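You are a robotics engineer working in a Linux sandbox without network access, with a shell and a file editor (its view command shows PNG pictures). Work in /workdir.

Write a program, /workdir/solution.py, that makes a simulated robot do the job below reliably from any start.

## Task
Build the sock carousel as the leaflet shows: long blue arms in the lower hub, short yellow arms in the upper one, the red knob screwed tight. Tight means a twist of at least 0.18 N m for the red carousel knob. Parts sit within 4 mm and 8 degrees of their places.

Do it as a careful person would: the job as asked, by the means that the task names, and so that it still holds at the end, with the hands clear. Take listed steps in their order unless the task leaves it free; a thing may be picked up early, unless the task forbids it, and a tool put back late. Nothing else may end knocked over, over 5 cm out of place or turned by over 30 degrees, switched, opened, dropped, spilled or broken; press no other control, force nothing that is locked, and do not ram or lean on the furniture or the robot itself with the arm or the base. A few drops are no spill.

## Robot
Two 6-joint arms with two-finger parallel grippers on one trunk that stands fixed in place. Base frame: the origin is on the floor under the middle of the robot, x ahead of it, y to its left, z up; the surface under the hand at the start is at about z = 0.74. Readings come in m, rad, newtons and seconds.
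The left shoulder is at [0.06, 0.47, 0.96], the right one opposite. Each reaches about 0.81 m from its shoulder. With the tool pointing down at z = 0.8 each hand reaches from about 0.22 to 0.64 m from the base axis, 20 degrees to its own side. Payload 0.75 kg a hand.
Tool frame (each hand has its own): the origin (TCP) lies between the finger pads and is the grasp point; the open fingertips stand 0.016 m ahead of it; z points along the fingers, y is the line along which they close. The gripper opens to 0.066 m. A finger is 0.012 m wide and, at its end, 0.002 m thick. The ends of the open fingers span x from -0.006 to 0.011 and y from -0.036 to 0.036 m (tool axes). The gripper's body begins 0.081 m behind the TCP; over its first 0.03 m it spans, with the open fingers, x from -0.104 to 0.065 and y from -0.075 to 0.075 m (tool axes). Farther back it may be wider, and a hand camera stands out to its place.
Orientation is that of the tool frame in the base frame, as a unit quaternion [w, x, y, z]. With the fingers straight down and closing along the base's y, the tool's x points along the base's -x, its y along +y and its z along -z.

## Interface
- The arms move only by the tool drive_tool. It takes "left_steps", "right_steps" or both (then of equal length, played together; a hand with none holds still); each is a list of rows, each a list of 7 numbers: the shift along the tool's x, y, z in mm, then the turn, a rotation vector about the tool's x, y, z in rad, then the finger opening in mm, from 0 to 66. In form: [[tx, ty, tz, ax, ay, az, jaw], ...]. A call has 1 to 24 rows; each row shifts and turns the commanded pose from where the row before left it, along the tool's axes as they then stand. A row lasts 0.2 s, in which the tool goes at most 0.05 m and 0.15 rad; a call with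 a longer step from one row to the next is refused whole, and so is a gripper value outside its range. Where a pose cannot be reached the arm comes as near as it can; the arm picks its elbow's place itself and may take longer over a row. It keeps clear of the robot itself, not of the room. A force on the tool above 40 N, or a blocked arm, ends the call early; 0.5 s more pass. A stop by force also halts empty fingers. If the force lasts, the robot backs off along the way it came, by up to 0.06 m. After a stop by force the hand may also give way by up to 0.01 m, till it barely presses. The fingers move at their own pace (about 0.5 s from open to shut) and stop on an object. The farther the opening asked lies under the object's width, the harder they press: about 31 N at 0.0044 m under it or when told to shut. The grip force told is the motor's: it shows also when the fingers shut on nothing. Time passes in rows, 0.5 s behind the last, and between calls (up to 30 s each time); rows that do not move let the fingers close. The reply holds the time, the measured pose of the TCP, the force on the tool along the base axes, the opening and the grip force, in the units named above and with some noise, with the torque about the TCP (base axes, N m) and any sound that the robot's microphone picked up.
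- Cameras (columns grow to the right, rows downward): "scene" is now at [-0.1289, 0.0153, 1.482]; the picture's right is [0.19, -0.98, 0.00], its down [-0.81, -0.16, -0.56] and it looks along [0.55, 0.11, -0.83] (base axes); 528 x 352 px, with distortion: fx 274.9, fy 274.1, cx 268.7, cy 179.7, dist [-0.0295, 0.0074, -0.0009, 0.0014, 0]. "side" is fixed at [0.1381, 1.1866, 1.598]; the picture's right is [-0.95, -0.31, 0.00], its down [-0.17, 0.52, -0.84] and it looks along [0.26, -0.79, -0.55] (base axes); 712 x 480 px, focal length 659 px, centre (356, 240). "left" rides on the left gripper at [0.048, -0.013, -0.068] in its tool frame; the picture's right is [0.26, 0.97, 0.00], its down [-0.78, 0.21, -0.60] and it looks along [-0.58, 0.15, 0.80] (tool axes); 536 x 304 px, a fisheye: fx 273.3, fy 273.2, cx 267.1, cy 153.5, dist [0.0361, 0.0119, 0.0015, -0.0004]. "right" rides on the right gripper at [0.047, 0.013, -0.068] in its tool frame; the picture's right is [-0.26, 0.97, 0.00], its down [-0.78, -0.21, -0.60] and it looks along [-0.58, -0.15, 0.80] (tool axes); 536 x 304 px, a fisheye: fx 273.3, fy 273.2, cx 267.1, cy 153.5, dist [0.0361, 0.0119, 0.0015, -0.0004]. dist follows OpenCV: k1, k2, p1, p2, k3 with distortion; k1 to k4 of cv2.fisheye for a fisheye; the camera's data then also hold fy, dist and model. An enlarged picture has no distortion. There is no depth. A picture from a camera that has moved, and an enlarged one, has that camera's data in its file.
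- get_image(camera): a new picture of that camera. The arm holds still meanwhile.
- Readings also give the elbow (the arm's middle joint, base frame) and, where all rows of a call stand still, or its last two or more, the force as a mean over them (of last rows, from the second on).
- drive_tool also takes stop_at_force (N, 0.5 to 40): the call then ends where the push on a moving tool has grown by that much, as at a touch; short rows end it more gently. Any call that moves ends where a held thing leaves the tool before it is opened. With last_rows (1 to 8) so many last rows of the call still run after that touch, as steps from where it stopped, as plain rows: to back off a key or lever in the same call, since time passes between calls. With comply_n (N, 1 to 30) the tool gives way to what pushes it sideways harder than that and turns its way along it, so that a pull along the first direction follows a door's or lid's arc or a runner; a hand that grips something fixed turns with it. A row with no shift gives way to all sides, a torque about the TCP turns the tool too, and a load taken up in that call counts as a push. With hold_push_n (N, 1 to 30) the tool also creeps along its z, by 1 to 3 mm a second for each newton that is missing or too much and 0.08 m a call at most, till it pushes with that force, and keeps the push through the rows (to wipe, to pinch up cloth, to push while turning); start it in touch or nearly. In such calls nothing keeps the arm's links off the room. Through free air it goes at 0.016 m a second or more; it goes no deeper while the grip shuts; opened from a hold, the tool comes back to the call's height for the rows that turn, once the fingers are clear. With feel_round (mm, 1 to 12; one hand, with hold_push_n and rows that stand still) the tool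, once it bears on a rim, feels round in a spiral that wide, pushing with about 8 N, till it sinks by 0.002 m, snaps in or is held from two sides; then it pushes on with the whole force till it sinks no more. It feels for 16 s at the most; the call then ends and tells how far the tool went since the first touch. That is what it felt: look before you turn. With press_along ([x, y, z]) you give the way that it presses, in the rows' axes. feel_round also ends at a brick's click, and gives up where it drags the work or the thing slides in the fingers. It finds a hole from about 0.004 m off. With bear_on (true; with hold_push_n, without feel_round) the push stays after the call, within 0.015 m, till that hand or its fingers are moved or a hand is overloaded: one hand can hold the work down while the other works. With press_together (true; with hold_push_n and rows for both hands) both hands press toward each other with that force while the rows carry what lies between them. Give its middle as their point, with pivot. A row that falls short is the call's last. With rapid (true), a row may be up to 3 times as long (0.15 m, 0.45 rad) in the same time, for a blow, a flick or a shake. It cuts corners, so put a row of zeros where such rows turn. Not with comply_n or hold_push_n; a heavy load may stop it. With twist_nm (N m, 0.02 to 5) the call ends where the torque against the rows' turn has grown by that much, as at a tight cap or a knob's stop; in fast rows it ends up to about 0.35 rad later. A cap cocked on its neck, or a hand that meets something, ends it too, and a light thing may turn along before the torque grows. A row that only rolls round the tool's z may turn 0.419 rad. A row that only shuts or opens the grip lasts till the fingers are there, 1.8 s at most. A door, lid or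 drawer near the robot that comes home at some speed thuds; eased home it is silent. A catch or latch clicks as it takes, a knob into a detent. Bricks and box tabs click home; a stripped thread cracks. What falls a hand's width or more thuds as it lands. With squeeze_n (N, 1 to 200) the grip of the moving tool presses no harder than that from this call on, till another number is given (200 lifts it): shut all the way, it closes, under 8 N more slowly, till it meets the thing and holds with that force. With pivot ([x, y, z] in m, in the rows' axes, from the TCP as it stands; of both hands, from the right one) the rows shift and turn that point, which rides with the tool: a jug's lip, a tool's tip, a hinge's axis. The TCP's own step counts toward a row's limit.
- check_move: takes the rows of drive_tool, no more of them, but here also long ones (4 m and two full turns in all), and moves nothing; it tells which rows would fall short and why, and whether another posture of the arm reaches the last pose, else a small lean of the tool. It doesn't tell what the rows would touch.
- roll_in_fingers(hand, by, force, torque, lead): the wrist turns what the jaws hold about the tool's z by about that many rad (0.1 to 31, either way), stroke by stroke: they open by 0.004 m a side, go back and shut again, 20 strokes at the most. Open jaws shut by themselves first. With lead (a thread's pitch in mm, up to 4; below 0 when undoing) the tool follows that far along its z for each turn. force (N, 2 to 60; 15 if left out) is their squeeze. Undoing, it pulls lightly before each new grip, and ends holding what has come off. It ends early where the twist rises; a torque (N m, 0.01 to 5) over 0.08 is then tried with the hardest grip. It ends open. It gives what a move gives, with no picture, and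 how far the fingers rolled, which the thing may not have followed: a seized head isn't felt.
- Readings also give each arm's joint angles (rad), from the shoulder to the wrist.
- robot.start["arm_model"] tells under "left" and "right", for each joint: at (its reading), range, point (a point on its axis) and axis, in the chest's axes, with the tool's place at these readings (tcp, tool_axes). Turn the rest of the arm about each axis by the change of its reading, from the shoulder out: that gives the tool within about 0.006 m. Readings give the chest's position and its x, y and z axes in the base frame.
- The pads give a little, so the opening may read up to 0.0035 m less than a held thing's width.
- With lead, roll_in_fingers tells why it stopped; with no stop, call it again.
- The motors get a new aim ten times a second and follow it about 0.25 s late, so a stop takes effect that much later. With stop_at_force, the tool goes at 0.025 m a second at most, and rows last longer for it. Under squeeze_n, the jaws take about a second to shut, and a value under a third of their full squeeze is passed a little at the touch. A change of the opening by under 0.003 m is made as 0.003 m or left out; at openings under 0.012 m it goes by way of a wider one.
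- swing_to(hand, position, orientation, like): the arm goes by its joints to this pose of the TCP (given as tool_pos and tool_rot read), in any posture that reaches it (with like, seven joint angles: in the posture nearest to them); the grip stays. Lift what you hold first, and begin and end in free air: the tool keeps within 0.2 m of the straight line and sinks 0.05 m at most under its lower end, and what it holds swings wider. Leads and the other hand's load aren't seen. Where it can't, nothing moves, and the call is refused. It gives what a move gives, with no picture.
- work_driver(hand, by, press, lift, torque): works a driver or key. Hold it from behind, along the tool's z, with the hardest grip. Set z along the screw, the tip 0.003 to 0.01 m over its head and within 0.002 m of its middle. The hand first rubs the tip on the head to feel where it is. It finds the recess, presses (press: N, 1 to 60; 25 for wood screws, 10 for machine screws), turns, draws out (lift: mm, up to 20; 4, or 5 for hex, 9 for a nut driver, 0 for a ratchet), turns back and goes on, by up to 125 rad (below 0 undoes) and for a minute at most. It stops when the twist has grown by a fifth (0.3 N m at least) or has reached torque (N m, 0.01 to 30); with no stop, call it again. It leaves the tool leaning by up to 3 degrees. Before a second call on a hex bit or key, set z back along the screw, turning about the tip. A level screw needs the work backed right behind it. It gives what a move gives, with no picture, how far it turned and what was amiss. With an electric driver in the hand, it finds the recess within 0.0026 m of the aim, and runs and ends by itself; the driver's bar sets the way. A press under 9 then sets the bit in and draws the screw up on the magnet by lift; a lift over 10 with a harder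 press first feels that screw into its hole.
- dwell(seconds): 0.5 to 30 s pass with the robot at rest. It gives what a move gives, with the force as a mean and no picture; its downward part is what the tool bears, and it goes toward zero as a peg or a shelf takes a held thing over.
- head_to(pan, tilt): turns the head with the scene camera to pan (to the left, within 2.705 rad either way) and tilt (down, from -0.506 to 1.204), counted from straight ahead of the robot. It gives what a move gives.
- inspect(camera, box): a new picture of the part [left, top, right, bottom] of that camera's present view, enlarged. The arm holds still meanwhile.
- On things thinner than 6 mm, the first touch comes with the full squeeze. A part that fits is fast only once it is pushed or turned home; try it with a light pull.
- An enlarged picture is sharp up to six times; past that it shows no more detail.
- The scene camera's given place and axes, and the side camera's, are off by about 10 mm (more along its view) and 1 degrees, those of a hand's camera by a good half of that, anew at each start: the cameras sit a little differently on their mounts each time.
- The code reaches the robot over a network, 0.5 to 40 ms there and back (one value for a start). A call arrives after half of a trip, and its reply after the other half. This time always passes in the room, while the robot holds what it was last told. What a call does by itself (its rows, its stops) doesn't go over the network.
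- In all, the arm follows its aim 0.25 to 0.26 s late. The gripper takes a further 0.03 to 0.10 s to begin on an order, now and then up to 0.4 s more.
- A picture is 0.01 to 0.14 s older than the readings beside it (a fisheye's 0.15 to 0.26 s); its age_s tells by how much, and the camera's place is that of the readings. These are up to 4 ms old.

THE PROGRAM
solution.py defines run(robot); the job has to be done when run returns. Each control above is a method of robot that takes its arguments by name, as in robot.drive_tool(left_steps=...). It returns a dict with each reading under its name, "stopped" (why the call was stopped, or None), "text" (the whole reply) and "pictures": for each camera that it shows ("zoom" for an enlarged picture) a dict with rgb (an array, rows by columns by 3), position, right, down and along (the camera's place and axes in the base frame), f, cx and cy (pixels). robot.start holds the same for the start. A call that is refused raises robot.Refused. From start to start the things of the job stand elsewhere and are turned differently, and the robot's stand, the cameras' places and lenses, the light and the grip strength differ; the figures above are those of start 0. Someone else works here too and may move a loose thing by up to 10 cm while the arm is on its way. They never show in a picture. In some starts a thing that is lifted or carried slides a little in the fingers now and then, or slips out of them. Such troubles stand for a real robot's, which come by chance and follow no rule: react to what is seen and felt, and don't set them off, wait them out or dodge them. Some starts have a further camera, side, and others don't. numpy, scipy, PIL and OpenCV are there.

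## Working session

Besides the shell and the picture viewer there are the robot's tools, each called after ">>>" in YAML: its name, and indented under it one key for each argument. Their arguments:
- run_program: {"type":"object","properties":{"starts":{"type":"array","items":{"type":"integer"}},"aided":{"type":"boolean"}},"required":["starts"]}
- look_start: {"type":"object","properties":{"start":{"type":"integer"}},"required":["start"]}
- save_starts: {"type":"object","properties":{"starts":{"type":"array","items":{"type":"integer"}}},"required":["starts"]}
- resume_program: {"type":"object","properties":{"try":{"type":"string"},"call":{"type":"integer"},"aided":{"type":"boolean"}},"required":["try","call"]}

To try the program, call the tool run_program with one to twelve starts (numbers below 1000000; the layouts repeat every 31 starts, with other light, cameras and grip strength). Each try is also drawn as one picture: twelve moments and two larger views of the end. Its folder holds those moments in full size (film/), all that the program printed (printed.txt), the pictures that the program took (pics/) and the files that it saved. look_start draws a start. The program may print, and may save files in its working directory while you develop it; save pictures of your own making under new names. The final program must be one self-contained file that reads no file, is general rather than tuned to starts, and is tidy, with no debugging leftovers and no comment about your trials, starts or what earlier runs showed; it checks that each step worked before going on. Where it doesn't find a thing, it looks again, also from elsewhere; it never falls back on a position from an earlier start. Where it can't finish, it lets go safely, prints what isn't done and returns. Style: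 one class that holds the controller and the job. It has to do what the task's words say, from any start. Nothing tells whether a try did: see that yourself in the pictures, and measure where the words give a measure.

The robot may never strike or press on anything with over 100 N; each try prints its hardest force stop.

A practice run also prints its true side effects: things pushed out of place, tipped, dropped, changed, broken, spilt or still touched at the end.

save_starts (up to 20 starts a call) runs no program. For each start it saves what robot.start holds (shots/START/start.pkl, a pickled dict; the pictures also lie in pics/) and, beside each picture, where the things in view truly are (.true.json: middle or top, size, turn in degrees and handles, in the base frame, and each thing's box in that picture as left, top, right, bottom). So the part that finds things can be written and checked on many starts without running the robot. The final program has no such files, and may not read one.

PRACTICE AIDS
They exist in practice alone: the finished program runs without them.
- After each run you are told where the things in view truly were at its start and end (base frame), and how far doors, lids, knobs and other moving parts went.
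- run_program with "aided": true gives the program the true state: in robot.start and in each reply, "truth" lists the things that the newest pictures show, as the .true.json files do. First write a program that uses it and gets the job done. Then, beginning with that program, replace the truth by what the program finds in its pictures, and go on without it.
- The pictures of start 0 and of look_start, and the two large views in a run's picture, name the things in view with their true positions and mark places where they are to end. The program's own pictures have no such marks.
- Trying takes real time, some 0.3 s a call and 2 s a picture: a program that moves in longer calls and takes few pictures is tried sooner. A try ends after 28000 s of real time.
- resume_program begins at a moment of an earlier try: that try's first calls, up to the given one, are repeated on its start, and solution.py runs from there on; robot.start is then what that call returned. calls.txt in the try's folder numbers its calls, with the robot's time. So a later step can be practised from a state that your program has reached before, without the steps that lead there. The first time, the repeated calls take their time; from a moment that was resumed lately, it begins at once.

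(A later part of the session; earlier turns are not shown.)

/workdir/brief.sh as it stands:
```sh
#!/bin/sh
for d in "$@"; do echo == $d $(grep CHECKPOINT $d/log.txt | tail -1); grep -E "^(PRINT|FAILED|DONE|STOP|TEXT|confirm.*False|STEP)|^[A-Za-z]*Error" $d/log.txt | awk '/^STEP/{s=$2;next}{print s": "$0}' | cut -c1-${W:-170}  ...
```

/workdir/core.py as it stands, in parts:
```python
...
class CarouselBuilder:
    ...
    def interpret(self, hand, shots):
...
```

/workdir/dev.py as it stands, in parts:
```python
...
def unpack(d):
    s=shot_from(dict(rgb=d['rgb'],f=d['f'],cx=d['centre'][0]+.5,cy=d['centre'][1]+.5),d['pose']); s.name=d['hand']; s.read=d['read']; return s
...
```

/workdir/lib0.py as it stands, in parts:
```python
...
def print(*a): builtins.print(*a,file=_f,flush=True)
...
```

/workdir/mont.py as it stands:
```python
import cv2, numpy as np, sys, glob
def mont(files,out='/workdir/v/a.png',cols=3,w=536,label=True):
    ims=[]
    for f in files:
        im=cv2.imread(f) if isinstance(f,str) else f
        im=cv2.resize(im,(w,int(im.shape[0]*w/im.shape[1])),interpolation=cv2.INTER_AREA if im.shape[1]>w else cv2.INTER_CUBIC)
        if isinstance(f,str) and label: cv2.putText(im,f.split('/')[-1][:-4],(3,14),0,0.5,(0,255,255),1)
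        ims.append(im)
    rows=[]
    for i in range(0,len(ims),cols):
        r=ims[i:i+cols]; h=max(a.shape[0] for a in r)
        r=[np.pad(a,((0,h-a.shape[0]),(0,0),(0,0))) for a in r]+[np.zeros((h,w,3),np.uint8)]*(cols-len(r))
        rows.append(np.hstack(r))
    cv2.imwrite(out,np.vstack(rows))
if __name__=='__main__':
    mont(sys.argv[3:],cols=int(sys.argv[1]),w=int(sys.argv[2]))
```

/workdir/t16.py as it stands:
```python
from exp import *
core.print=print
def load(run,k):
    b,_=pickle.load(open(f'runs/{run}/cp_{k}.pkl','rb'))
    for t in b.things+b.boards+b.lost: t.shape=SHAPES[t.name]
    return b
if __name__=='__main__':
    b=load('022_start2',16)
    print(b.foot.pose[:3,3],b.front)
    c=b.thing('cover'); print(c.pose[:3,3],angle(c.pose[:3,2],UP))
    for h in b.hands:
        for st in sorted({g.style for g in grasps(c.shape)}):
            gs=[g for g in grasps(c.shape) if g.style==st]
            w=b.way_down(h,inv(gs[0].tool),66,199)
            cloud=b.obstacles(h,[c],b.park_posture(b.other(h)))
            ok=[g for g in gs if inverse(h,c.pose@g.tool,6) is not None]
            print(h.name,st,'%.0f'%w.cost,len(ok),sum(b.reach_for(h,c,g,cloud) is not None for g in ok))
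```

>>> run_program:
  starts: [32,34,35,37,38,39,40,41,42,43,44,45]

```text
start 32: the program ran to its end; ended at 196 s after 128 calls; force stops 0; side effects: none; picture: runs/024_start32/film.png
truly, at the start (base frame, m): carousel foot middle [0.512, 0.087, 0.859], turned 96.0 degrees; blue hub middle [0.461, 0.443, 0.76], turned -173.0 degrees; long blue peg arm middle [0.632, 0.536, 0.744], turned -6.0 degrees; long blue peg arm middle [0.618, 0.415, 0.768], turned 0.0 degrees; long blue peg arm middle [0.401, 0.284, 0.756], turned 72.0 degrees; long blue peg arm middle [0.618, 0.335, 0.768], turned 0.0 degrees; long blue peg arm middle [0.493, 0.333, 0.764], turned -133.0 degrees; yellow hub middle [0.485, -0.235, 0.76], turned -90.0 degrees; short yellow peg arm middle [0.601, -0.155, 0.768], turned 0.0 degrees; short yellow peg arm middle [0.42, -0.274, 0.749], turned -89.0 degrees; short yellow peg arm middle [0.601, -0.235, 0.768], turned 0.0 degrees; short yellow peg arm middle [0.601, -0.275, 0.768], turned 0.0 degrees; short yellow peg arm middle [0.601, -0.386, 0.749], turned 128.0 degrees; white carousel post middle [0.392, 0.381, 0.777], turned -164.0 degrees; white flanged spool middle [0.385, -0.191, 0.768], turned -126.0 degrees; teal hub cover middle [0.504, -0.331, 0.761], turned -160.0 degrees
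truly, at the end (base frame, m): carousel foot middle [0.512, 0.087, 0.859], turned 96.0 degrees; blue hub middle [0.522, 0.437, 0.76], turned -174.0 degrees; long blue peg arm middle [0.632, 0.536, 0.744], turned -6.0 degrees; long blue peg arm middle [0.618, 0.415, 0.768], turned 0.0 degrees; long blue peg arm middle [0.401, 0.284, 0.756], turned 72.0 degrees; long blue peg arm middle [0.618, 0.335, 0.768], turned 0.0 degrees; long blue peg arm middle [0.493, 0.333, 0.764], turned -133.0 degrees; yellow hub middle [0.485, -0.235, 0.76], turned -90.0 degrees; short yellow peg arm middle [0.601, -0.155, 0.768], turned 0.0 degrees; short yellow peg arm middle [0.42, -0.274, 0.749], turned -89.0 degrees; short yellow peg arm middle [0.601, -0.235, 0.768], turned 0.0 degrees; short yellow peg arm middle [0.601, -0.275, 0.768], turned 0.0 degrees; short yellow peg arm middle [0.601, -0.386, 0.749], turned 128.0 degrees; white carousel post middle [0.392, 0.381, 0.777], turned -164.0 degrees; white flanged spool middle [0.385, -0.191, 0.768], turned -126.0 degrees; teal hub cover middle [0.504, -0.331, 0.761], turned -160.0 degrees

start 34: the program ran to its end; ended at 159 s after 108 calls; force stops 0; side effects: none; picture: runs/024_start34/film.png
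truly, at the start (base frame, m): carousel foot middle [0.528, 0.114, 0.859], turned 55.0 degrees; blue hub middle [0.443, 0.526, 0.758], turned -95.0 degrees; long blue peg arm middle [0.608, 0.522, 0.762], turned -110.0 degrees; long blue peg arm middle [0.428, 0.376, 0.759], turned -116.0 degrees; long blue peg arm middle [0.63, 0.378, 0.768], turned -5.0 degrees; long blue peg arm middle [0.626, 0.338, 0.768], turned -5.0 degrees; long blue peg arm middle [0.578, 0.274, 0.764], turned 159.0 degrees; yellow hub middle [0.505, -0.2, 0.76], turned 0.0 degrees; short yellow peg arm middle [0.432, -0.088, 0.748], turned -92.0 degrees; short yellow peg arm middle [0.542, -0.318, 0.763], turned 92.0 degrees; short yellow peg arm middle [0.623, -0.212, 0.768], turned 4.0 degrees; short yellow peg arm middle [0.626, -0.252, 0.768], turned 4.0 degrees; short yellow peg arm middle [0.577, -0.353, 0.75], turned 46.0 degrees; white carousel post middle [0.706, 0.482, 0.785], turned 121.0 degrees; white flanged spool middle [0.404, -0.241, 0.768], turned -10.0 degrees; teal hub cover middle [0.418, -0.327, 0.753], turned -11.0 degrees
truly, at the end (base frame, m): carousel foot middle [0.528, 0.114, 0.859], turned 55.0 degrees; blue hub middle [0.443, 0.526, 0.758], turned -95.0 degrees; long blue peg arm middle [0.608, 0.522, 0.762], turned -110.0 degrees; long blue peg arm middle [0.428, 0.376, 0.759], turned -116.0 degrees; long blue peg arm middle [0.63, 0.378, 0.768], turned -5.0 degrees; long blue peg arm middle [0.626, 0.338, 0.768], turned -5.0 degrees; long blue peg arm middle [0.578, 0.274, 0.764], turned 159.0 degrees; yellow hub middle [0.505, -0.2, 0.76], turned 0.0 degrees; short yellow peg arm middle [0.432, -0.088, 0.748], turned -92.0 degrees; short yellow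 peg arm middle [0.542, -0.318, 0.763], turned 92.0 degrees; short yellow peg arm middle [0.623, -0.212, 0.768], turned 4.0 degrees; short yellow peg arm middle [0.626, -0.252, 0.768], turned 4.0 degrees; short yellow peg arm middle [0.577, -0.353, 0.75], turned 46.0 degrees; white carousel post middle [0.706, 0.482, 0.785], turned 121.0 degrees; white flanged spool middle [0.404, -0.241, 0.768], turned -10.0 degrees; teal hub cover middle [0.418, -0.327, 0.753], turned -11.0 degrees

start 35: the simulator could not run this start; take another

start 37: the program ran to its end; ended at 148 s after 105 calls; force stops 0; side effects: none; picture: runs/024_start37/film.png
truly, at the start (base frame, m): carousel foot middle [0.482, 0.006, 0.859], turned -40.0 degrees; blue hub middle [0.421, 0.262, 0.758], turned -8.0 degrees; long blue peg arm middle [0.396, 0.417, 0.756], turned 53.0 degrees; long blue peg arm middle [0.622, 0.462, 0.749], turned 11.0 degrees; long blue peg arm middle [0.618, 0.325, 0.768], turned 0.0 degrees; long blue peg arm middle [0.618, 0.285, 0.768], turned 0.0 degrees; long blue peg arm middle [0.618, 0.245, 0.768], turned 0.0 degrees; yellow hub middle [0.51, -0.314, 0.76], turned 84.0 degrees; short yellow peg arm middle [0.589, -0.15, 0.75], turned -162.0 degrees; short yellow peg arm middle [0.601, -0.245, 0.768], turned 0.0 degrees; short yellow peg arm middle [0.601, -0.285, 0.768], turned 0.0 degrees; short yellow peg arm middle [0.601, -0.325, 0.768], turned 0.0 degrees; short yellow peg arm middle [0.601, -0.365, 0.768], turned 0.0 degrees; white carousel post middle [0.436, 0.332, 0.785], turned 67.0 degrees; white flanged spool middle [0.406, -0.181, 0.768], turned -74.0 degrees; teal hub cover middle [0.451, -0.402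, 0.761], turned 7.0 degrees
truly, at the end (base frame, m): carousel foot middle [0.482, 0.006, 0.859], turned -40.0 degrees; blue hub middle [0.421, 0.262, 0.758], turned -8.0 degrees; long blue peg arm middle [0.396, 0.417, 0.756], turned 53.0 degrees; long blue peg arm middle [0.622, 0.462, 0.749], turned 11.0 degrees; long blue peg arm middle [0.618, 0.325, 0.768], turned 0.0 degrees; long blue peg arm middle [0.618, 0.285, 0.768], turned 0.0 degrees; long blue peg arm middle [0.618, 0.245, 0.768], turned 0.0 degrees; yellow hub middle [0.51, -0.314, 0.76], turned 84.0 degrees; short yellow peg arm middle [0.589, -0.15, 0.75], turned -162.0 degrees; short yellow peg arm middle [0.601, -0.245, 0.768], turned 0.0 degrees; short yellow peg arm middle [0.601, -0.285, 0.768], turned 0.0 degrees; short yellow peg arm middle [0.601, -0.325, 0.768], turned 0.0 degrees; short yellow peg arm middle [0.601, -0.365, 0.768], turned 0.0 degrees; white carousel post middle [0.436, 0.332, 0.785], turned 67.0 degrees; white flanged spool middle [0.406, -0.181, 0.768], turned -74.0 degrees; teal hub cover middle [0.451, -0.402, 0.761], turned 7.0 degrees

start 38: the simulator could not run this start; take another

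start 39: the program ran to its end; ended at 161 s after 106 calls; force stops 0; side effects: none; picture: runs/024_start39/film.png
truly, at the start (base frame, m): carousel foot middle [0.569, 0.087, 0.859], turned -75.0 degrees; blue hub middle [0.494, 0.524, 0.752], turned -11.0 degrees; long blue peg arm middle [0.634, 0.491, 0.762], turned -99.0 degrees; long blue peg arm middle [0.595, 0.376, 0.768], turned -2.0 degrees; long blue peg arm middle [0.389, 0.413, 0.756], turned -118.0 degrees; long blue peg arm middle [0.522, 0.258, 0.764], turned -111.0 degrees; long blue peg arm middle [0.617, 0.296, 0.764], turned -86.0 degrees; yellow hub middle [0.432, -0.231, 0.76], turned -149.0 degrees; short yellow peg arm middle [0.601, -0.155, 0.768], turned 0.0 degrees; short yellow peg arm middle [0.601, -0.195, 0.768], turned 0.0 degrees; short yellow peg arm middle [0.601, -0.235, 0.768], turned 0.0 degrees; short yellow peg arm middle [0.492, -0.301, 0.752], turned -7.0 degrees; short yellow peg arm middle [0.534, -0.349, 0.752], turned 174.0 degrees; white carousel post middle [0.689, 0.476, 0.785], turned 163.0 degrees; white flanged spool middle [0.49, -0.112, 0.776], turned 3.0 degrees; teal hub cover middle [0.417, -0.353, 0.756], turned 161.0 degrees
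truly, at the end (base frame, m): carousel foot middle [0.569, 0.087, 0.859], turned -75.0 degrees; blue hub middle [0.494, 0.524, 0.752], turned -11.0 degrees; long blue peg arm middle [0.634, 0.491, 0.762], turned -99.0 degrees; long blue peg arm middle [0.595, 0.376, 0.768], turned -2.0 degrees; long blue peg arm middle [0.389, 0.413, 0.756], turned -118.0 degrees; long blue peg arm middle [0.522, 0.258, 0.764], turned -111.0 degrees; long blue peg arm middle [0.617, 0.296, 0.764], turned -86.0 degrees; yellow hub middle [0.432, -0.231, 0.76], turned -149.0 degrees; short yellow peg arm middle [0.601, -0.155, 0.768], turned 0.0 degrees; short yellow peg arm middle [0.601, -0.195, 0.768], turned 0.0 degrees; short yellow peg arm middle [0.601, -0.235, 0.768], turned 0.0 degrees; short yellow peg arm middle [0.492, -0.301, 0.752], turned -7.0 degrees; short yellow peg arm middle [0.534, -0.349, 0.752], turned 174.0 degrees; white carousel post middle [0.689, 0.476, 0.785], turned 163.0 degrees; white flanged spool middle [0.49, -0.112, 0.776], turned 3.0 degrees; teal hub cover middle [0.417, -0.353, 0.756], turned 161.0 degrees

start 40: the program ran to its end; ended at 273 s after 174 calls; force stops 0; side effects: none; picture: runs/024_start40/film.png
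truly, at the start (base frame, m): carousel foot middle [0.511, 0.071, 0.859], turned -130.0 degrees; blue hub middle [0.493, 0.437, 0.76], turned -92.0 degrees; long blue peg arm middle [0.626, 0.443, 0.768], turned -2.0 degrees; long blue peg arm middle [0.531, 0.508, 0.759], turned 25.0 degrees; long blue peg arm middle [0.472, 0.37, 0.764], turned -171.0 degrees; long blue peg arm middle [0.543, 0.305, 0.766], turned -177.0 degrees; long blue peg arm middle [0.62, 0.258, 0.766], turned 163.0 degrees; yellow hub middle [0.505, -0.238, 0.76], turned -89.0 degrees; short yellow peg arm middle [0.534, -0.152, 0.752], turned 138.0 degrees; short yellow peg arm middle [0.621, -0.197, 0.768], turned 1.0 degrees; short yellow peg arm middle [0.621, -0.237, 0.768], turned 1.0 degrees; short yellow peg arm middle [0.621, -0.277, 0.768], turned 1.0 degrees; short yellow peg arm middle [0.622, -0.317, 0.768], turned 1.0 degrees; white carousel post middle [0.404, 0.493, 0.777], turned 112.0 degrees; white flanged spool middle [0.392, -0.206, 0.768], turned -155.0 degrees; teal hub cover middle [0.439, -0.32, 0.753], turned -84.0 degrees
truly, at the end (base frame, m): carousel foot middle [0.511, 0.071, 0.859], turned -130.0 degrees; blue hub middle [0.493, 0.437, 0.76], turned -92.0 degrees; long blue peg arm middle [0.626, 0.443, 0.768], turned -2.0 degrees; long blue peg arm middle [0.531, 0.508, 0.759], turned 25.0 degrees; long blue peg arm middle [0.472, 0.37, 0.764], turned -171.0 degrees; long blue peg arm middle [0.543, 0.305, 0.766], turned -177.0 degrees; long blue peg arm middle [0.62, 0.258, 0.766], turned 163.0 degrees; yellow hub middle [0.538, -0.285, 0.76], turned -86.0 degrees; short yellow peg arm middle [0.534, -0.152, 0.752], turned 138.0 degrees; short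 yellow peg arm middle [0.621, -0.197, 0.768], turned 1.0 degrees; short yellow peg arm middle [0.621, -0.237, 0.768], turned 1.0 degrees; short yellow peg arm middle [0.621, -0.277, 0.768], turned 1.0 degrees; short yellow peg arm middle [0.622, -0.317, 0.768], turned 1.0 degrees; white carousel post middle [0.404, 0.493, 0.777], turned 112.0 degrees; white flanged spool middle [0.392, -0.206, 0.768], turned -155.0 degrees; teal hub cover middle [0.439, -0.32, 0.753], turned -84.0 degrees

start 41: the program ran to its end; ended at 150 s after 105 calls; force stops 0; side effects: none; picture: runs/024_start41/film.png
truly, at the start (base frame, m): carousel foot middle [0.539, -0.047, 0.859], turned 7.0 degrees; blue hub middle [0.505, 0.328, 0.76], turned -18.0 degrees; long blue peg arm middle [0.4, 0.23, 0.744], turned -88.0 degrees; long blue peg arm middle [0.685, 0.42, 0.756], turned 3.0 degrees; long blue peg arm middle [0.53, 0.382, 0.764], turned 179.0 degrees; long blue peg arm middle [0.616, 0.231, 0.768], turned -1.0 degrees; long blue peg arm middle [0.523, 0.109, 0.756], turned -25.0 degrees; yellow hub middle [0.485, -0.335, 0.76], turned -90.0 degrees; short yellow peg arm middle [0.569, -0.192, 0.749], turned -150.0 degrees; short yellow peg arm middle [0.601, -0.295, 0.768], turned 0.0 degrees; short yellow peg arm middle [0.601, -0.335, 0.768], turned 0.0 degrees; short yellow peg arm middle [0.601, -0.375, 0.768], turned 0.0 degrees; short yellow peg arm middle [0.601, -0.415, 0.768], turned 0.0 degrees; white carousel post middle [0.578, 0.425, 0.777], turned 2.0 degrees; white flanged spool middle [0.395, -0.234, 0.768], turned -4.0 degrees; teal hub cover middle [0.467, -0.419, 0.761], turned 75.0 degrees
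truly, at the end (base frame, m): carousel foot middle [0.539, -0.047, 0.859], turned 7.0 degrees; blue hub middle [0.505, 0.328, 0.76], turned -18.0 degrees; long blue peg arm middle [0.4, 0.23, 0.744], turned -88.0 degrees; long blue peg arm middle [0.685, 0.42, 0.756], turned 3.0 degrees; long blue peg arm middle [0.53, 0.382, 0.764], turned 179.0 degrees; long blue peg arm middle [0.616, 0.231, 0.768], turned -1.0 degrees; long blue peg arm middle [0.523, 0.109, 0.756], turned -25.0 degrees; yellow hub middle [0.485, -0.335, 0.76], turned -90.0 degrees; short yellow peg arm middle [0.569, -0.192, 0.749], turned -150.0 degrees; short yellow peg arm middle [0.601, -0.295, 0.768], turned 0.0 degrees; short yellow peg arm middle [0.601, -0.335, 0.768], turned 0.0 degrees; short yellow peg arm middle [0.601, -0.375, 0.768], turned 0.0 degrees; short yellow peg arm middle [0.601, -0.415, 0.768], turned 0.0 degrees; white carousel post middle [0.578, 0.425, 0.777], turned 2.0 degrees; white flanged spool middle [0.395, -0.234, 0.768], turned -4.0 degrees; teal hub cover middle [0.467, -0.419, 0.761], turned 75.0 degrees

start 42: the simulator could not run this start; take another

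start 43: the simulator could not run this start; take another

start 44: the simulator could not run this start; take another

start 45: the program did not end by itself; ended at 108 s after 94 calls; force stops 0; side effects: none; picture: runs/024_start45/film.png
truly, at the start (base frame, m): carousel foot middle [0.577, -0.016, 0.859], turned -19.0 degrees; blue hub middle [0.564, 0.397, 0.76], turned 160.0 degrees; long blue peg arm middle [0.459, 0.295, 0.764], turned 178.0 degrees; long blue peg arm middle [0.415, 0.415, 0.756], turned -171.0 degrees; long blue peg arm middle [0.618, 0.275, 0.768], turned 0.0 degrees; long blue peg arm middle [0.618, 0.235, 0.768], turned 0.0 degrees; long blue peg arm middle [0.623, 0.109, 0.744], turned 155.0 degrees; yellow hub middle [0.497, -0.339, 0.76], turned -96.0 degrees; short yellow peg arm middle [0.416, -0.269, 0.744], turned 91.0 degrees; short yellow peg arm middle [0.446, -0.369, 0.764], turned -94.0 degrees; short yellow peg arm middle [0.613, -0.351, 0.768], turned -6.0 degrees; short yellow peg arm middle [0.608, -0.39, 0.768], turned -6.0 degrees; short yellow peg arm middle [0.604, -0.43, 0.768], turned -6.0 degrees; white carousel post middle [0.444, 0.251, 0.785], turned 11.0 degrees; white flanged spool middle [0.513, -0.216, 0.776], turned -96.0 degrees; teal hub cover middle [0.488, -0.427, 0.761], turned -96.0 degrees
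truly, at the end (base frame, m): carousel foot middle [0.577, -0.016, 0.859], turned -19.0 degrees; blue hub middle [0.564, 0.397, 0.76], turned 160.0 degrees; long blue peg arm middle [0.459, 0.295, 0.764], turned 178.0 degrees; long blue peg arm middle [0.415, 0.415, 0.756], turned -171.0 degrees; long blue peg arm middle [0.618, 0.275, 0.768], turned 0.0 degrees; long blue peg arm middle [0.618, 0.235, 0.768], turned 0.0 degrees; long blue peg arm middle [0.623, 0.109, 0.744], turned 155.0 degrees; yellow hub middle [0.497, -0.339, 0.76], turned -96.0 degrees; short yellow peg arm middle [0.416, -0.269, 0.744], turned 91.0 degrees; short yellow peg arm middle [0.446, -0.369, 0.764], turned -94.0 degrees; short yellow peg arm middle [0.613, -0.351, 0.768], turned -6.0 degrees; short yellow peg arm middle [0.608, -0.39, 0.768], turned -6.0 degrees; short yellow peg arm middle [0.604, -0.43, 0.768], turned -6.0 degrees; white carousel post middle [0.444, 0.251, 0.785], turned 11.0 degrees; white flanged spool middle [0.513, -0.216, 0.776], turned -96.0 degrees; teal hub cover middle [0.488, -0.427, 0.761], turned -96.0 degrees
```

```bash
cd /workdir; ./brief.sh runs/02[34]*; grep -H "^fine" runs/02[34]*/log.txt | cut -c1-330
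```

```text
== runs/024_start32 CHECKPOINT 0 call 128 t 195.6 real 1076 cpu 137
0: PRINT Setback: the blue hub is no longer in its place. ['prepare', 'calibrate_all', 'calibrate_on']
0: DONE
== runs/024_start34 CHECKPOINT 0 call 108 t 159.1 real 969 cpu 111
0: DONE
== runs/024_start35
== runs/024_start37 CHECKPOINT 0 call 105 t 148.4 real 940 cpu 115
0: DONE
== runs/024_start38
== runs/024_start39 CHECKPOINT 0 call 106 t 161.0 real 954 cpu 109
0: DONE
== runs/024_start40 CHECKPOINT 0 call 174 t 273.0 real 1120 cpu 143
0: PRINT Setback: the yellow hub is no longer in its place. ['prepare', 'calibrate_all', 'calibrate_on']
0: DONE
== runs/024_start41 CHECKPOINT 0 call 105 t 150.4 real 984 cpu 127
0: DONE
== runs/024_start42
== runs/024_start43
== runs/024_start44
== runs/024_start45
runs/024_start32/log.txt:fine blue hub e64 dy0 dt0 m0.87; knob m0.89; blue arm e4 dy0 dt1 m0.93; blue arm e6 dy-0 dt2 m0.91; blue arm e5 dy180 dt2 m0.86; blue arm e5 dy-0 dt-0 m0.96; yellow arm e6 dy-0 dt-16 m0.84; yellow arm e5 dy0 dt3 m0.79; yellow arm e4 dy0 dt1 m0.87 [0.94 0.94]
runs/024_start34/log.txt:fine knob m0.88; yellow hub e4 dy0 dt1 m0.97; yellow arm e6 dy0 dt1 m0.87; yellow arm e5 dy1 dt0 m0.86; yellow arm e4 dy-0 dt-1 m0.93; yellow arm e6 dy0 dt1 m0.89; yellow arm e4 dy1 dt2 m0.95 [0.95 0.95]
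runs/024_start37/log.txt:fine foot e6 dy0 dt0 m0.88; blue hub e9 dy0 dt0 m0.92; knob m0.97; post e9 dy0 dt0 m0.84; blue arm e7 dy-0 dt5 m0.90; blue arm e13 dy179 dt11 m0.80; blue arm e10 dy-0 dt0 m0.92; blue arm e11 dy179 dt2 m0.81; blue arm e11 dy-1 dt2 m0.89; yellow hub e4 dy0 dt0 m0.98; spool e5 dy0 dt0 m0.85; yellow arm e5 d
runs/024_start39/log.txt:fine foot e16 dy0 dt0 m0.86; blue hub e13 dy0 dt1 m0.93; knob m0.83; post e12 dy0 dt1 m0.80; blue arm e13 dy-1 dt2 m0.90; blue arm e13 dy179 dt0 m0.87; blue arm e12 dy-0 dt1 m0.97; blue arm e13 dy0 dt4 m0.91; blue arm e13 dy-0 dt2 m0.92; yellow hub e10 dy0 dt1 m0.98; cover e9 dy0 dt-1 m0.93; spool e12 dy
runs/024_start40/log.txt:fine foot e5 dy0 dt0 m0.79; blue hub e7 dy0 dt0 m0.81; knob m0.41; post e7 dy0 dt0 m0.83; blue arm e6 dy0 dt4 m0.85; blue arm e6 dy1 dt0 m0.93; blue arm e6 dy-0 dt2 m0.96; blue arm e6 dy1 dt1 m0.93; blue arm e6 dy0 dt1 m0.93; yellow hub e55 dy0 dt0 m0.98; cover e4 dy0 dt0 m0.90; yellow arm e6 dy0 dt1 m0.
runs/024_start41/log.txt:fine foot e7 dy0 dt0 m0.83; blue hub e8 dy0 dt1 m0.87; knob m0.91; post e8 dy0 dt0 m0.86; blue arm e8 dy1 dt1 m0.95; blue arm e7 dy0 dt1 m0.91; blue arm e8 dy0 dt-3 m0.63; blue arm e8 dy0 dt0 m0.87; blue arm e8 dy-0 dt-1 m0.91; yellow hub e6 dy0 dt1 m0.98; cover e6 dy0 dt1 m0.92; spool e5 dy0 dt1 m0.85; 
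```

```bash
cd /workdir && free -m; nproc; cat /sys/fs/cgroup/memory.max /sys/fs/cgroup/memory.peak /sys/fs/cgroup/memory.events /sys/fs/cgroup/cpu.max 2>/dev/null; ps aux --sort=-rss | head -8 | cut -c1-200; ls runs/024_start35 runs/024_start45 | head -20; tail -3 runs/024_start45/log.txt | cut -c1-200; cat runs/024_start45/printed.txt | tail; df -h /workdir | tail -1; du -sh runs
```

```text
               total        used        free      shared  buff/cache   available
Mem:            3984         355        3532          13         321        3629
Swap:              0           0           0
2
USER       PID %CPU %MEM    VSZ   RSS TTY      STAT START   TIME COMMAND
root         1  0.3  0.3  66312 13788 ?        S<Ll Dec26   1:10 /process_api --firecracker-init --addr 0.0.0.0:2024 --max-ws-buffer-size 32768 --block-local-connections --log-vsock-port 5002 --contro
agent    14329  0.0  0.1   7112  4224 ?        R    00:11   0:00 ps aux --sort=-rss
agent      445  0.0  0.0   6300  3772 ?        Ss   Dec26   0:00 bash /dev/fd/3
agent    14323  0.0  0.0   6300  3512 ?        S    00:11   0:00 bash /dev/fd/3
agent    14331  0.0  0.0   7696  3352 ?        S    00:11   0:00 cut -c1-200
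agent    14330  0.0  0.0   7696  3256 ?        S    00:11   0:00 head -8
runs/024_start35:
002_hub.jpg
003_hub.jpg
004_hub.jpg
005_hub.jpg
006_hub.jpg
007_hub.jpg
008_foot.jpg
009_foot.jpg
010_hub.jpg
011_hub.jpg
012_hub.jpg
013_hub.jpg
014_hub.jpg
015_hub.jpg
016_foot.jpg
017_foot.jpg
log.txt
pics
printed.txt
 locate 17 foot 0.93 139 [579.55  -4.09 741.14] [ 3.91  3.77 -2.71 -0.68  0.52  0.05]
eye [ 20.84  -1.   -10.51  -0.54  -1.05  -0.18] [364.   -36.23 740.  ]
cal [(array([-0.12,  0.16, -0.22, -1.27, -2.87,  3.  ]), array([ 4.94, -1.29, -5.93])), (array([-1.35,  0.32, -0.24,  2.78, -2.3 ,  2.38]), array([ 2.2 , -7.71, -1.38]))] [1.96 1.3  2.51 0.46 2.01 2.2
/dev/vda        252G  4.7G   77G   6% /
3.0G	runs
```

```bash
cd /workdir && for s in 0 2 25; do awk '{print $3}' runs/022_start$s/calls.txt | head -3; done; head -5 runs/022_start2/calls.txt | cut -c1-200; awk '{c[$5]++}END{for(k in c)print k,c[k]}' runs/022_start2/calls.txt | sort -k2 -n | tail -12; grep CHECKPOINT runs/022_start2/log.txt
```

```text
s
s
s
s
s
s
s
s
s
1 0.8 s swing_to
2 1.5 s swing_to
3 3.5 s swing_to
4 5.4 s swing_to
5 6.6 s head_to
 1598
CHECKPOINT 0 call 105 t 153.4 real 404 cpu 74
CHECKPOINT 1 call 132 t 187.8 real 470 cpu 78
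CHECKPOINT 2 call 162 t 219.3 real 526 cpu 80
CHECKPOINT 3 call 298 t 389.8 real 857 cpu 99
CHECKPOINT 4 call 352 t 454.6 real 983 cpu 107
CHECKPOINT 5 call 530 t 656.7 real 1408 cpu 127
CHECKPOINT 6 call 587 t 733.1 real 1556 cpu 138
CHECKPOINT 7 call 642 t 793.8 real 1698 cpu 145
CHECKPOINT 8 call 722 t 893.5 real 1944 cpu 161
CHECKPOINT 9 call 792 t 985.1 real 2161 cpu 175
CHECKPOINT 10 call 847 t 1053.0 real 2327 cpu 179
CHECKPOINT 11 call 898 t 1113.6 real 2471 cpu 186
CHECKPOINT 12 call 1046 t 1287.0 real 2900 cpu 211
CHECKPOINT 13 call 1269 t 1548.1 real 3521 cpu 252
CHECKPOINT 14 call 1353 t 1648.1 real 3754 cpu 265
CHECKPOINT 15 call 1422 t 1732.0 real 3942 cpu 277
CHECKPOINT 16 call 1528 t 1864.9 real 4267 cpu 300
```

```bash
cd /workdir && grep -h "^survey" runs/024_start3[247]/log.txt; cat > t17.py <<'E'
from t16 import *
import resource,cProfile,pstats
rss=lambda: resource.getrusage(0).ru_maxrss//1024
print('import',rss())
run='024_start37'
b=load(run,0); print(rss())
for h in b.hands[:1]:
    D=pickle.load(open(f'/workdir/runs/{run}/survey_{h.name}.pkl','rb')); shots=[unpack(d) for d in D]
    for s,d in zip(shots,D): s.screens=d['screens']
    print(rss())
    cProfile.runctx('b.interpret(h,shots)',globals(),locals(),'/tmp/p'); print(rss(),[list(s.layers) for s in shots])
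    pstats.Stats('/tmp/p').sort_stats('cumtime').print_stats(22)
E
python3 t17.py | cut -c1-400 | grep -v "^$"
```

```text
survey [array([528, 354]), array([1078,  879]), array([1337, 1102])] [825, 809, 716] 54s
survey [array([528, 354]), array([1074,  946]), array([1030, 1021])] [803, 895, 741] 21s
survey [array([528, 550]), array([1059,  895]), array([1052, 1043])] [1042, 676, 895] 52s
survey [array([908, 654]), array([1367, 1097]), array([1045, 1061])] [1511, 695, 805] 21s
survey [array([529, 568]), array([1070,  868]), array([1042, 1038])] [1090, 715, 689] 32s
survey [array([528, 354]), array([1050, 1002]), array([1012, 1074])] [852, 628, 811] 53s
import 119
119
166
379 [[('wood', 0), ('wood', 1), (None, 0), (None, 1), ('light', 0), ('light', 1), ('blue', 0), ('blue', 1), ('red', 0), ('red', 1), ('white', 0), ('white', 1)], [('wood', 0), ('wood', 1), (None, 0), (None, 3), ('wood', 3), ('light', 0), ('light', 3), ('blue', 0), ('blue', 1), ('blue', 3), ('red', 0), ('red', 1), ('red', 3), ('white', 0), ('white', 1), (None, 2), ('blue', 2), ('light', 2)], [('wood
Sun Dec 27 00:12:20 2026    /tmp/p
         37761008 function calls (37745153 primitive calls) in 26.387 seconds
   Ordered by: cumulative time
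   List reduced from 225 to 22 due to restriction <22>
   ncalls  tottime  percall  cumtime  percall filename:lineno(function)
        1    0.000    0.000   26.387   26.387 {built-in method builtins.exec}
        1    0.000    0.000   26.387   26.387 <string>:1(<module>)
        1    0.000    0.000   26.387   26.387 /workdir/core.py:1313(interpret)
        9    0.000    0.000   25.500    2.833 /workdir/exp.py:67(search)
        9    0.003    0.000   25.499    2.833 /workdir/core.py:1221(search)
       98    0.196    0.002   16.843    0.172 /workdir/core.py:531(fit)
       96    0.172    0.002   16.227    0.169 /workdir/core.py:681(merit)
     1725    0.216    0.000   16.079    0.009 /workdir/core.py:455(outline)
     3450    1.307    0.000   15.329    0.004 /workdir/core.py:436(covered)
        9    0.001    0.000    6.822    0.758 /workdir/core.py:693(right_way_round)
       12    0.501    0.042    6.640    0.553 /workdir/core.py:724(blobs)
      948    4.554    0.005    4.554    0.005 {filter2D}
   814767    2.072    0.000    2.072    0.000 {method 'reduce' of 'numpy.ufunc' objects}
       54    0.019    0.000    1.872    0.035 /workdir/core.py:564(slide)
   427198    1.077    0.000    1.146    0.000 /workdir/core.py:61(carry)
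      272    0.048    0.000    0.820    0.003 /workdir/core.py:715(stencil)
    20795    0.009    0.000    0.817    0.000 {method 'max' of 'numpy.ndarray' objects}
```

```bash
cd /workdir && awk '/^STEP 6/,/Setback/' runs/022_start5/log.txt | cut -c1-230; echo; awk '/^STEP 8/,/Setback/' runs/022_start20/log.txt | sed -n '/^enter/,$p' | cut -c1-230
```

```text
STEP 6 add_arm [2]
plan blue arm [598. 214. 760.] ('left', 'left', (0, 30, 30, 180), (0, 30, 30, 180), 'room 8.0 cost 25', array([-16.,  63.,  54., -25.,  55.,  80.])) 0.3s
 examine 52 blue arm 0.89 [595.2 212.5 760.7] hd 97 tilt 8
plan blue arm [595. 212. 761.] ('left', 'left', (0, 30, 30, 180), (0, 30, 30, 180), 'room 8.0 cost 25', array([-16.,  61.,  57., -25.,  51.,  82.])) 0.1s
 locate 54 arm 0.61 54 [595.52 212.34 760.66] [-0.15 -0.26  0.    0.01 -0.01  0.11]
  glide left [591. 244. 802.] miss [-1.4  1.4 -1.7] [ 0.4  0.2 -0.3] q [-17.  59.  57. -25.  53.  81.] F [2.2, 0.0, 3.4] w 27.5
  creep [-1.5  1.4 -6.7] cmd [-1.2  2.5 -6.8] -> [ 0.7  0.4 -0.6] F [3.1, -0.9, 2.6]
  creep [ 0.7  0.4 -9.6] cmd [ 4.5 -0.8 -5.1] -> [-0.8  0.1  0.8] F [-12.0, 3.2, 2.2]
  creep [-0.8  0.1 -7.2] cmd [ -4.5   1.4 -11.8] -> [ 0.5 -1.4 -0.1] F [3.0, -1.9, 2.9]
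  jaw left (0, 200) 7.2 24.1 [ 0.   0.  -0.2]
  glide left [590. 245. 825.] miss [-1.1  0.3 -1.5] [ 0.   0.1 -0.2] q [-16.  57.  57. -24.  56.  80.] F [3.8, -1.1, -4.2] w 7.0
enter left blue arm cost=14.0 heading=96.0 q=[-31.  31.  85. -32.  49.  71.] low=[-31.  35.  88. -36.  43.  76.] slot=4 turn=0.0
 observe [55] True 0.61 0.89 part [ 0.8  0.   0.1  0.   0.7 -0. ] work [0.3 3.4 1.2] [-0.5  2.4 -3.4] cam [-3.2 -2.   0.2] sep 0 tip [-4.4 -1.7 24. ]
  glide left [437. 153. 913.] miss [0.9 0.2 0.2] [-0.2  0.1  0.1] q [-31.  30.  88. -33.  45.  77.] F [8.6, -4.9, -1.9] w 7.0
  creep [ 1.   0.2 -8.9] cmd [ -0.3   2.8 -26.3] -> [-1.3 -0.2 -2.6] F [1.3, -1.0, 2.8]
 observe [56, 57] True 0.51 0.87 part [ 1.   0.  -1.1  0.  -0.2 -0. ] work [-2.4 -1.3 -0.7] [0.1 0.6 0.1] cam [-6.1 -3.  -0.8] [-9.1 -2.2 -0.5] sep 47 tip [ 2.8 -4.9 11.1]
  creep [-3.8 -3.3 -5.4] cmd [-5.3 -5.  -5.4] -> [-0.7  0.1 -1.3] F [1.5, -0.6, 3.0]
  creep [-0.7  0.1 -3.3] cmd [-0.8  0.1 -3.3] -> [0.  0.6 0.2] F [1.8, -0.2, 3.6]
  creep [ 0.   0.3 -5.7] cmd [ 1.6  2.  -5.7] -> [-0.1  0.5  0.2] F [1.4, -1.4, 3.8]
  creep [-0.1  0.2 -4. ] cmd [-0.1  0.2 -4. ] -> [-0.4  0.2 -0.3] F [0.6, -1.8, 3.7]
 sink True 9.7 of 9.7 extra calls 0
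 observe [58] True 0.82 0.76 part [-0.  -0.  -0.6  0.   0.   0. ] work [ 0. -0.  0.] [0.7 0.1 0.1] cam [-8.6 -2.  -1.8] sep 0 tip [-0.9  0.2 -6.5]
  creep [ 0.  0. -4.] cmd [-1.4 -1.5 -4. ] -> [-0.8  0.1 -0.3] F [2.2, -0.9, 3.7]
  creep [-0.4  0.1 -4. ] cmd [-0.4  0.1 -4. ] -> [ 0.1  0.2 -1.1] F [2.6, -2.9, 3.7]
  creep [ 0.   0.1 -4. ] cmd [ 1.4  1.6 -4. ] -> [ 0.4  0.6 -2. ] F [3.3, -1.9, 4.5]
  creep [ 0.2  0.3 -4. ] cmd [ 0.2  0.3 -4. ] -> [ 0.3  0.5 -1.9] F [4.3, -3.7, 4.6]
 sink True 10.9 of 15.8 extra calls 0
 observe [59] True 0.86 0.71 part [ 0.3 -0.  -0.1 -0.   0.1  0. ] work [ 0. -0. -0.] [ 0.6 -0.   3.8] cam [-8.4 -1.7 -2.1] sep 0 tip [ -1.3   0.2 -17.2]
  creep [ 0.   0.  -2.6] cmd [-1.6 -1.7 -2.6] -> [-0.3 -0.1 -1.1] F [3.2, -1.4, 6.0]
  creep [-0.1 -0.  -2.6] cmd [-0.1 -0.  -2.6] -> [-0.8  0.  -2. ] F [0.1, 1.2, 10.4]
 sink True 2.1 of 5.2 extra calls 0
 observe [60] True 0.88 0.68 part [-0.1  0.   0.5  0.   0.8 -0. ] work [-0. -0. -0.] [ 0.9 -0.3  0.4] cam [-8.7 -1.7 -2.1] sep 0 tip [ -1.8  -0.7 -18.9]
  glide left [427. 175. 919.] miss [ 0.5  0.2 -2.3] [-0.2  0.1 -0.2] q [-29.  25.  94. -35.  44.  82.] F [8.3, -5.0, -1.4] w 18.0
 height 61 blue arm None [0.1  0.94] cam [-5.6 -1.8  0.7]
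 height 62 blue arm None [0.47 0.97] cam [-1.4  4.4 -0.2]
 height 63 blue arm None [0.27 0.94] cam [-5.2 -2.   0.7]
confirm blue arm False
PRINT Setback: the blue arm is not in its slot. ['add_arm', 'insert', 'miss']

enter right blue arm cost=12.0 heading=-94.0 q=[ 44.  44.  62.  25.  53. -53.] low=[ 44.  48.  65.  27.  47. -57.] slot=3 turn=0.0
 refused swing_to it found no way there; nothing moved
 refused right [ 47.  26.  92.   8.  -2. -83.] -> [ 44.  44.  62.  25.  53. -53.] [428. -21. 921.] room 60 other [ 14. -17. 112.   0.  75.  -1.]
 observe [83] True 0.63 0.92 part [-0.5 -0.  13.6 -0.  14.7  0. ] work [ 1.7 -1.9  1.3] [-0.6  0.1 -1.8] cam [5.7 0.3 0.9] sep 0 tip [-4.6  2.4 38.9]
  glide right [424. -17. 922.] miss [ 0.5  0.1 -0.3] [-0.2  0.1  0. ] q [ 50.  52.  44.   4.  73. -36.] F [-10.0, -11.5, 0.0] w 6.6
  creep [ 0.3  0.1 -9.4] cmd [ -1.   -1.2 -13.7] -> [-0.6 -0.7 -1.5] F [2.6, 2.4, 2.7]
 observe [84, 85] True 0.73 0.74 part [  3.5   0.  -12.7   0.  -13.3  -0. ] work [-1.8  0.1 -0.8] [ 0.  -0.1  0.4] cam [3.9 0.2 0.3] [ 1.8  1.3 -0. ] sep 57 tip [ 8.3  2.2 -1.7]
  glide right [423. -19. 922.] miss [-0.3 -0.7  1.1] [ 0.1 -0.1  0.3] q [ 47.  45.  60.  16.  54. -46.] F [9.8, 10.9, -0.3] w 6.6
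  creep [-0.1 -0.6 -7.8] cmd [ -0.5  -1.1 -13. ] -> [0.5 0.4 0. ] F [7.5, 8.4, -0.4]
 observe [86, 87] True 0.77 0.89 part [ 0.1 -0.   0.1 -0.  -0.3  0. ] work [-0.   0.  -0.4] [ 0.8  0.7 -1.6] cam [ 3.2  0.9 -0.4] [3.9 0.3 0.4] sep 58 tip [ 2.3  0.1 11.6]
  creep [ 0.6  1.6 -5.8] cmd [ -3.    2.5 -15.3] -> [ 0.7 -0.8 -0.4] F [5.8, 5.4, 2.5]
  creep [ 0.7 -0.8 -2.4] cmd [ 3.  -3.2 -6. ] -> [ 0.8 -0.6 -0.4] F [4.0, 4.0, 1.5]
  creep [ 0.8 -0.6 -1.4] cmd [ 0.6 -0.8 -3.6] -> [0.2 1.  1.5] F [3.8, 4.2, 1.6]
  creep [0.2 1.  0.7] cmd [-0.2  4.5 -0.1] -> [0.2 0.9 0.8] F [-8.0, -9.0, -0.3]
  creep [0.2 0.9 0.1] cmd [ 0.   0.7 -0. ] -> [-1.4 -1.4 -1.8] F [-8.0, -8.5, 0.7]
  creep [-0.7 -0.7 -5.3] cmd [-3.4 -2.1 -8. ] -> [1.1 0.1 1.1] F [3.1, 3.1, 2.8]
  creep [ 0.5  0.1 -4. ] cmd [ 2.9 -2.3 -7.3] -> [ 0.3 -0.4 -0.8] F [2.3, 2.6, 3.5]
 sink True 10.0 of 9.3 extra calls 0
 observe [88] False 0.34 0.91 part [  6.1  -0.  -18.2  -0.  -20.1   0. ] work [-0.  0. -0.] [-0.9 -0.5 -1.3] cam [ 3.9  0.5 -0.1] sep 0 tip [ 11.3   0.5 -24. ]
  glide right [422. -19. 924.] miss [-1.1  0.4  0.8] [-0.1 -0.2 -0.1] q [ 47.  43.  63.  17.  51. -47.] F [-0.3, -1.2, -0.8] w 6.6
 observe [89] True 0.97 0.82 part [-0.5 -0.   0.2 -0.   0.1  0. ] work [-0.1  1.2 -0.5] [-0.8 -0.4 -3. ] cam [ 3.1  2.1 -0.6] sep 0 tip [ 0.8  4.6 28.5]
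  glide right [417. -17. 920.] miss [-0.5  0.4 -1.9] [-0.1  0.   0.2] q [ 48.  43.  63.  13.  52. -39.] F [-2.8, -2.4, 2.0] w 6.6
  creep [ -0.4   0.3 -10.9] cmd [ -1.1   0.7 -12.8] -> [-0.  -0.  -0.9] F [2.6, 2.3, 3.2]
 observe [90, 91] True 0.80 0.92 part [-0.1  0.   1.4  0.   0.3 -0. ] work [ 1.9 -0.8 -2.1] [-0.   0.1  0.2] cam [ 4.9  1.5 -2.8] [ 5.4  1.  -2.7] sep 58 tip [ 0.4 -2.9 11.6]
  creep [ 3.4 -0.9 -5.4] cmd [ 7.8 -0.5 -0. ] -> [-0.6 -0.1 -1.9] F [-9.2, -9.5, -0.2]
  creep [-0.6 -0.1 -3.9] cmd [-4.7 -0.2 -6.9] -> [-0.3 -0.6  0.3] F [3.1, 2.4, 3.7]
  creep [-0.3 -0.6 -0.7] cmd [ 2.2 -2.6  0.5] -> [-0.  -0.5 -0.4] F [2.3, 3.3, 1.6]
  creep [-0.  -0.2 -5.4] cmd [ -0.1  -0.5 -10.7] -> [ 0.3 -0.2  1.3] F [2.6, 2.6, 3.4]
  creep [ 0.1 -0.1 -4. ] cmd [ 0.2 -0.2 -4. ] -> [ 0.1 -0.2 -0.9] F [2.8, 3.3, 3.5]
 sink True 10.1 of 9.4 extra calls 0
 observe [92] True 0.86 0.94 part [-0.6 -0.   1.9  0.   4.   0. ] work [-0.  0.  0.] [0.9 0.7 0.3] cam [ 5.6  1.5 -2.5] sep 0 tip [-2.8 -1.3 -4.9]
  creep [ 0.   0.  -4.3] cmd [-2.6  2.  -4.3] -> [ 0.1  0.2 -0.3] F [1.8, 2.2, 3.7]
  creep [ 0.1  0.1 -4.3] cmd [-0.1  0.2 -4.3] -> [0.1 0.2 0.2] F [2.1, 0.3, 4.2]
  creep [ 0.1  0.1 -4.3] cmd [-0.   0.2 -4.3] -> [-0.2  0.  -2. ] F [0.2, -2.4, 4.9]
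  creep [-0.1  0.  -4.3] cmd [-0.1  0.  -4.3] -> [-0.7  0.1 -2.7] F [-0.5, -1.9, 6.9]
 sink False 12.6 of 17.2 extra calls 0
 observe [93] True 0.86 0.93 part [-0.2 -0.   2.4 -0.   1.4  0. ] work [-0.  0. -0.] [ 1.1 -2.4 -0.9] cam [ 5.5  0.1 -2.7] sep 0 tip [ -4.4  -1.  -15.1]
  creep [ 0.   0.  -3.6] cmd [ 0.   0.  -3.6] -> [-0.3  0.1 -2.4] F [0.5, -3.6, 9.2]
  creep [-0.3  0.3 -3.6] cmd [-4.1  0.7 -6.9] -> [-0.6  1.4 -0.1] F [0.6, -5.3, 9.6]
 sink True 7.5 of 7.1 extra calls 1
 observe [94] True 0.81 0.78 part [-0.5 -0.   5.7 -0.   5.4  0. ] work [-0.  0. -0.] [ 2.1 -2.4  1.3] cam [ 5.5  0.5 -2.6] sep 0 tip [ -5.5  -1.1 -16.4]
  creep [ 0.  0. -3.] cmd [ 0.  0. -3.] -> [-0.3  0.1 -1.9] F [-0.3, -5.6, 10.5]
  creep [-0.1  0.  -3. ] cmd [-0.1  0.  -3. ] -> [-0.4  0.4 -1.7] F [-1.0, -6.6, 12.0]
 sink True 2.7 of 6.0 extra calls 0
 observe [95] True 0.82 0.89 part [-0.3  0.   3.5 -0.   2.8 -0. ] work [-0.  0. -0.] [ 2.  -2.2 -0.5] cam [ 5.6 -0.6 -3.1] sep 0 tip [ -6.6  -1.2 -15.5]
PRINT Setback: the blue arm does not go down. ['add_arm', 'insert']
```

```bash
cd /workdir/runs/022_start5 && python3 ../../mont.py 4 400 056_obs.jpg 057_obs.jpg 058_obs.jpg 059_obs.jpg 060_obs.jpg 061_conf.jpg 062_conf.jpg 063_conf.jpg
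```

```text
(no output)
```

View /workdir/v/a.png

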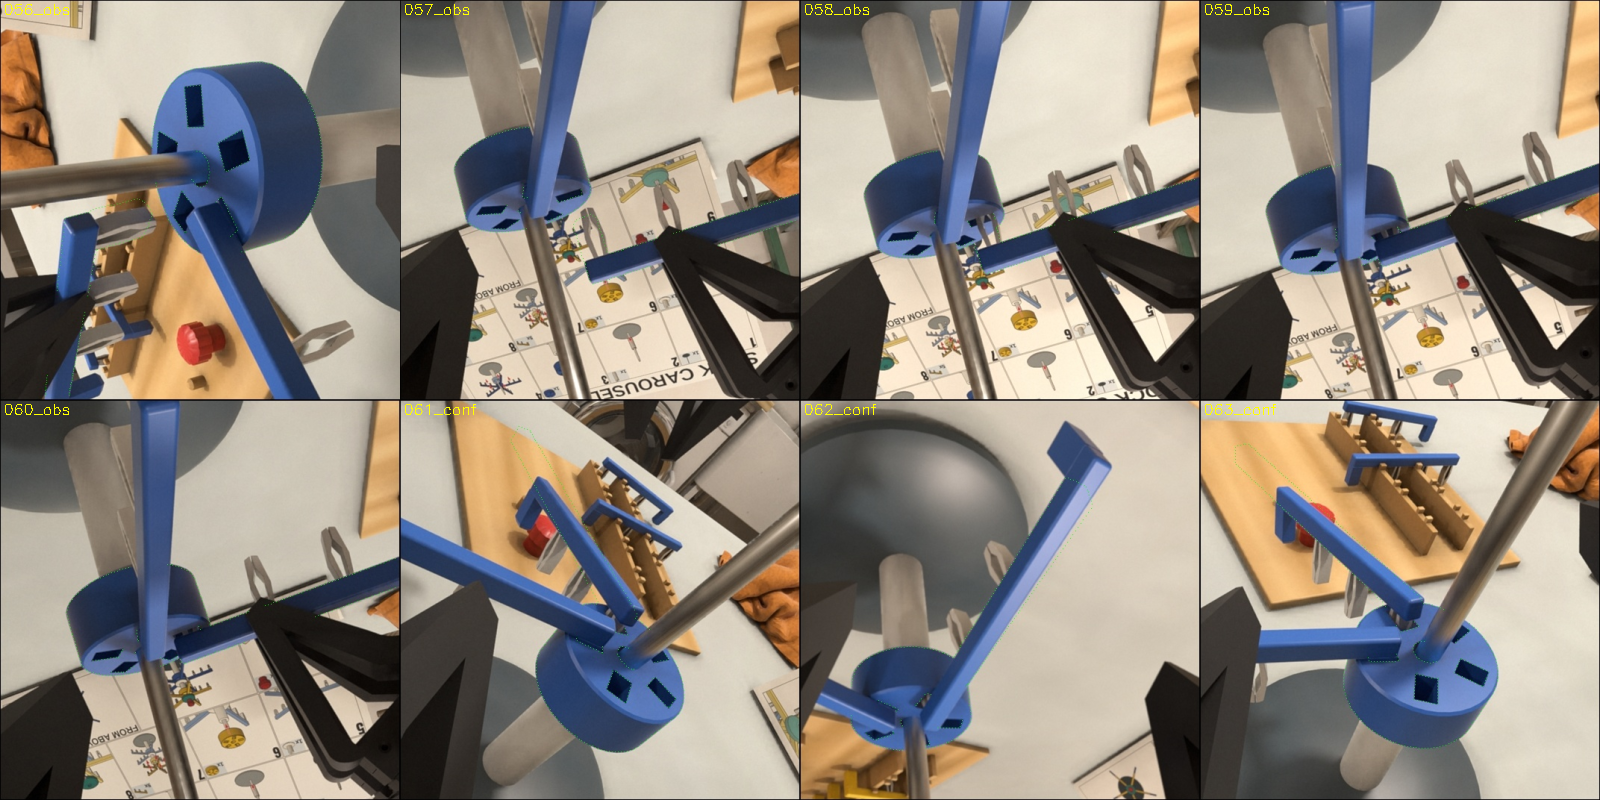

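```bash
cd /workdir/runs/022_start5 && python3 ../../mont.py 3 520 052_exam.jpg 053_exam.jpg 054_arm.jpg; ls pics | head -5; ls pics | wc -l
```

```text
000_left.json
000_left.png
000_right.json
000_right.png
000_scene.json
344
```

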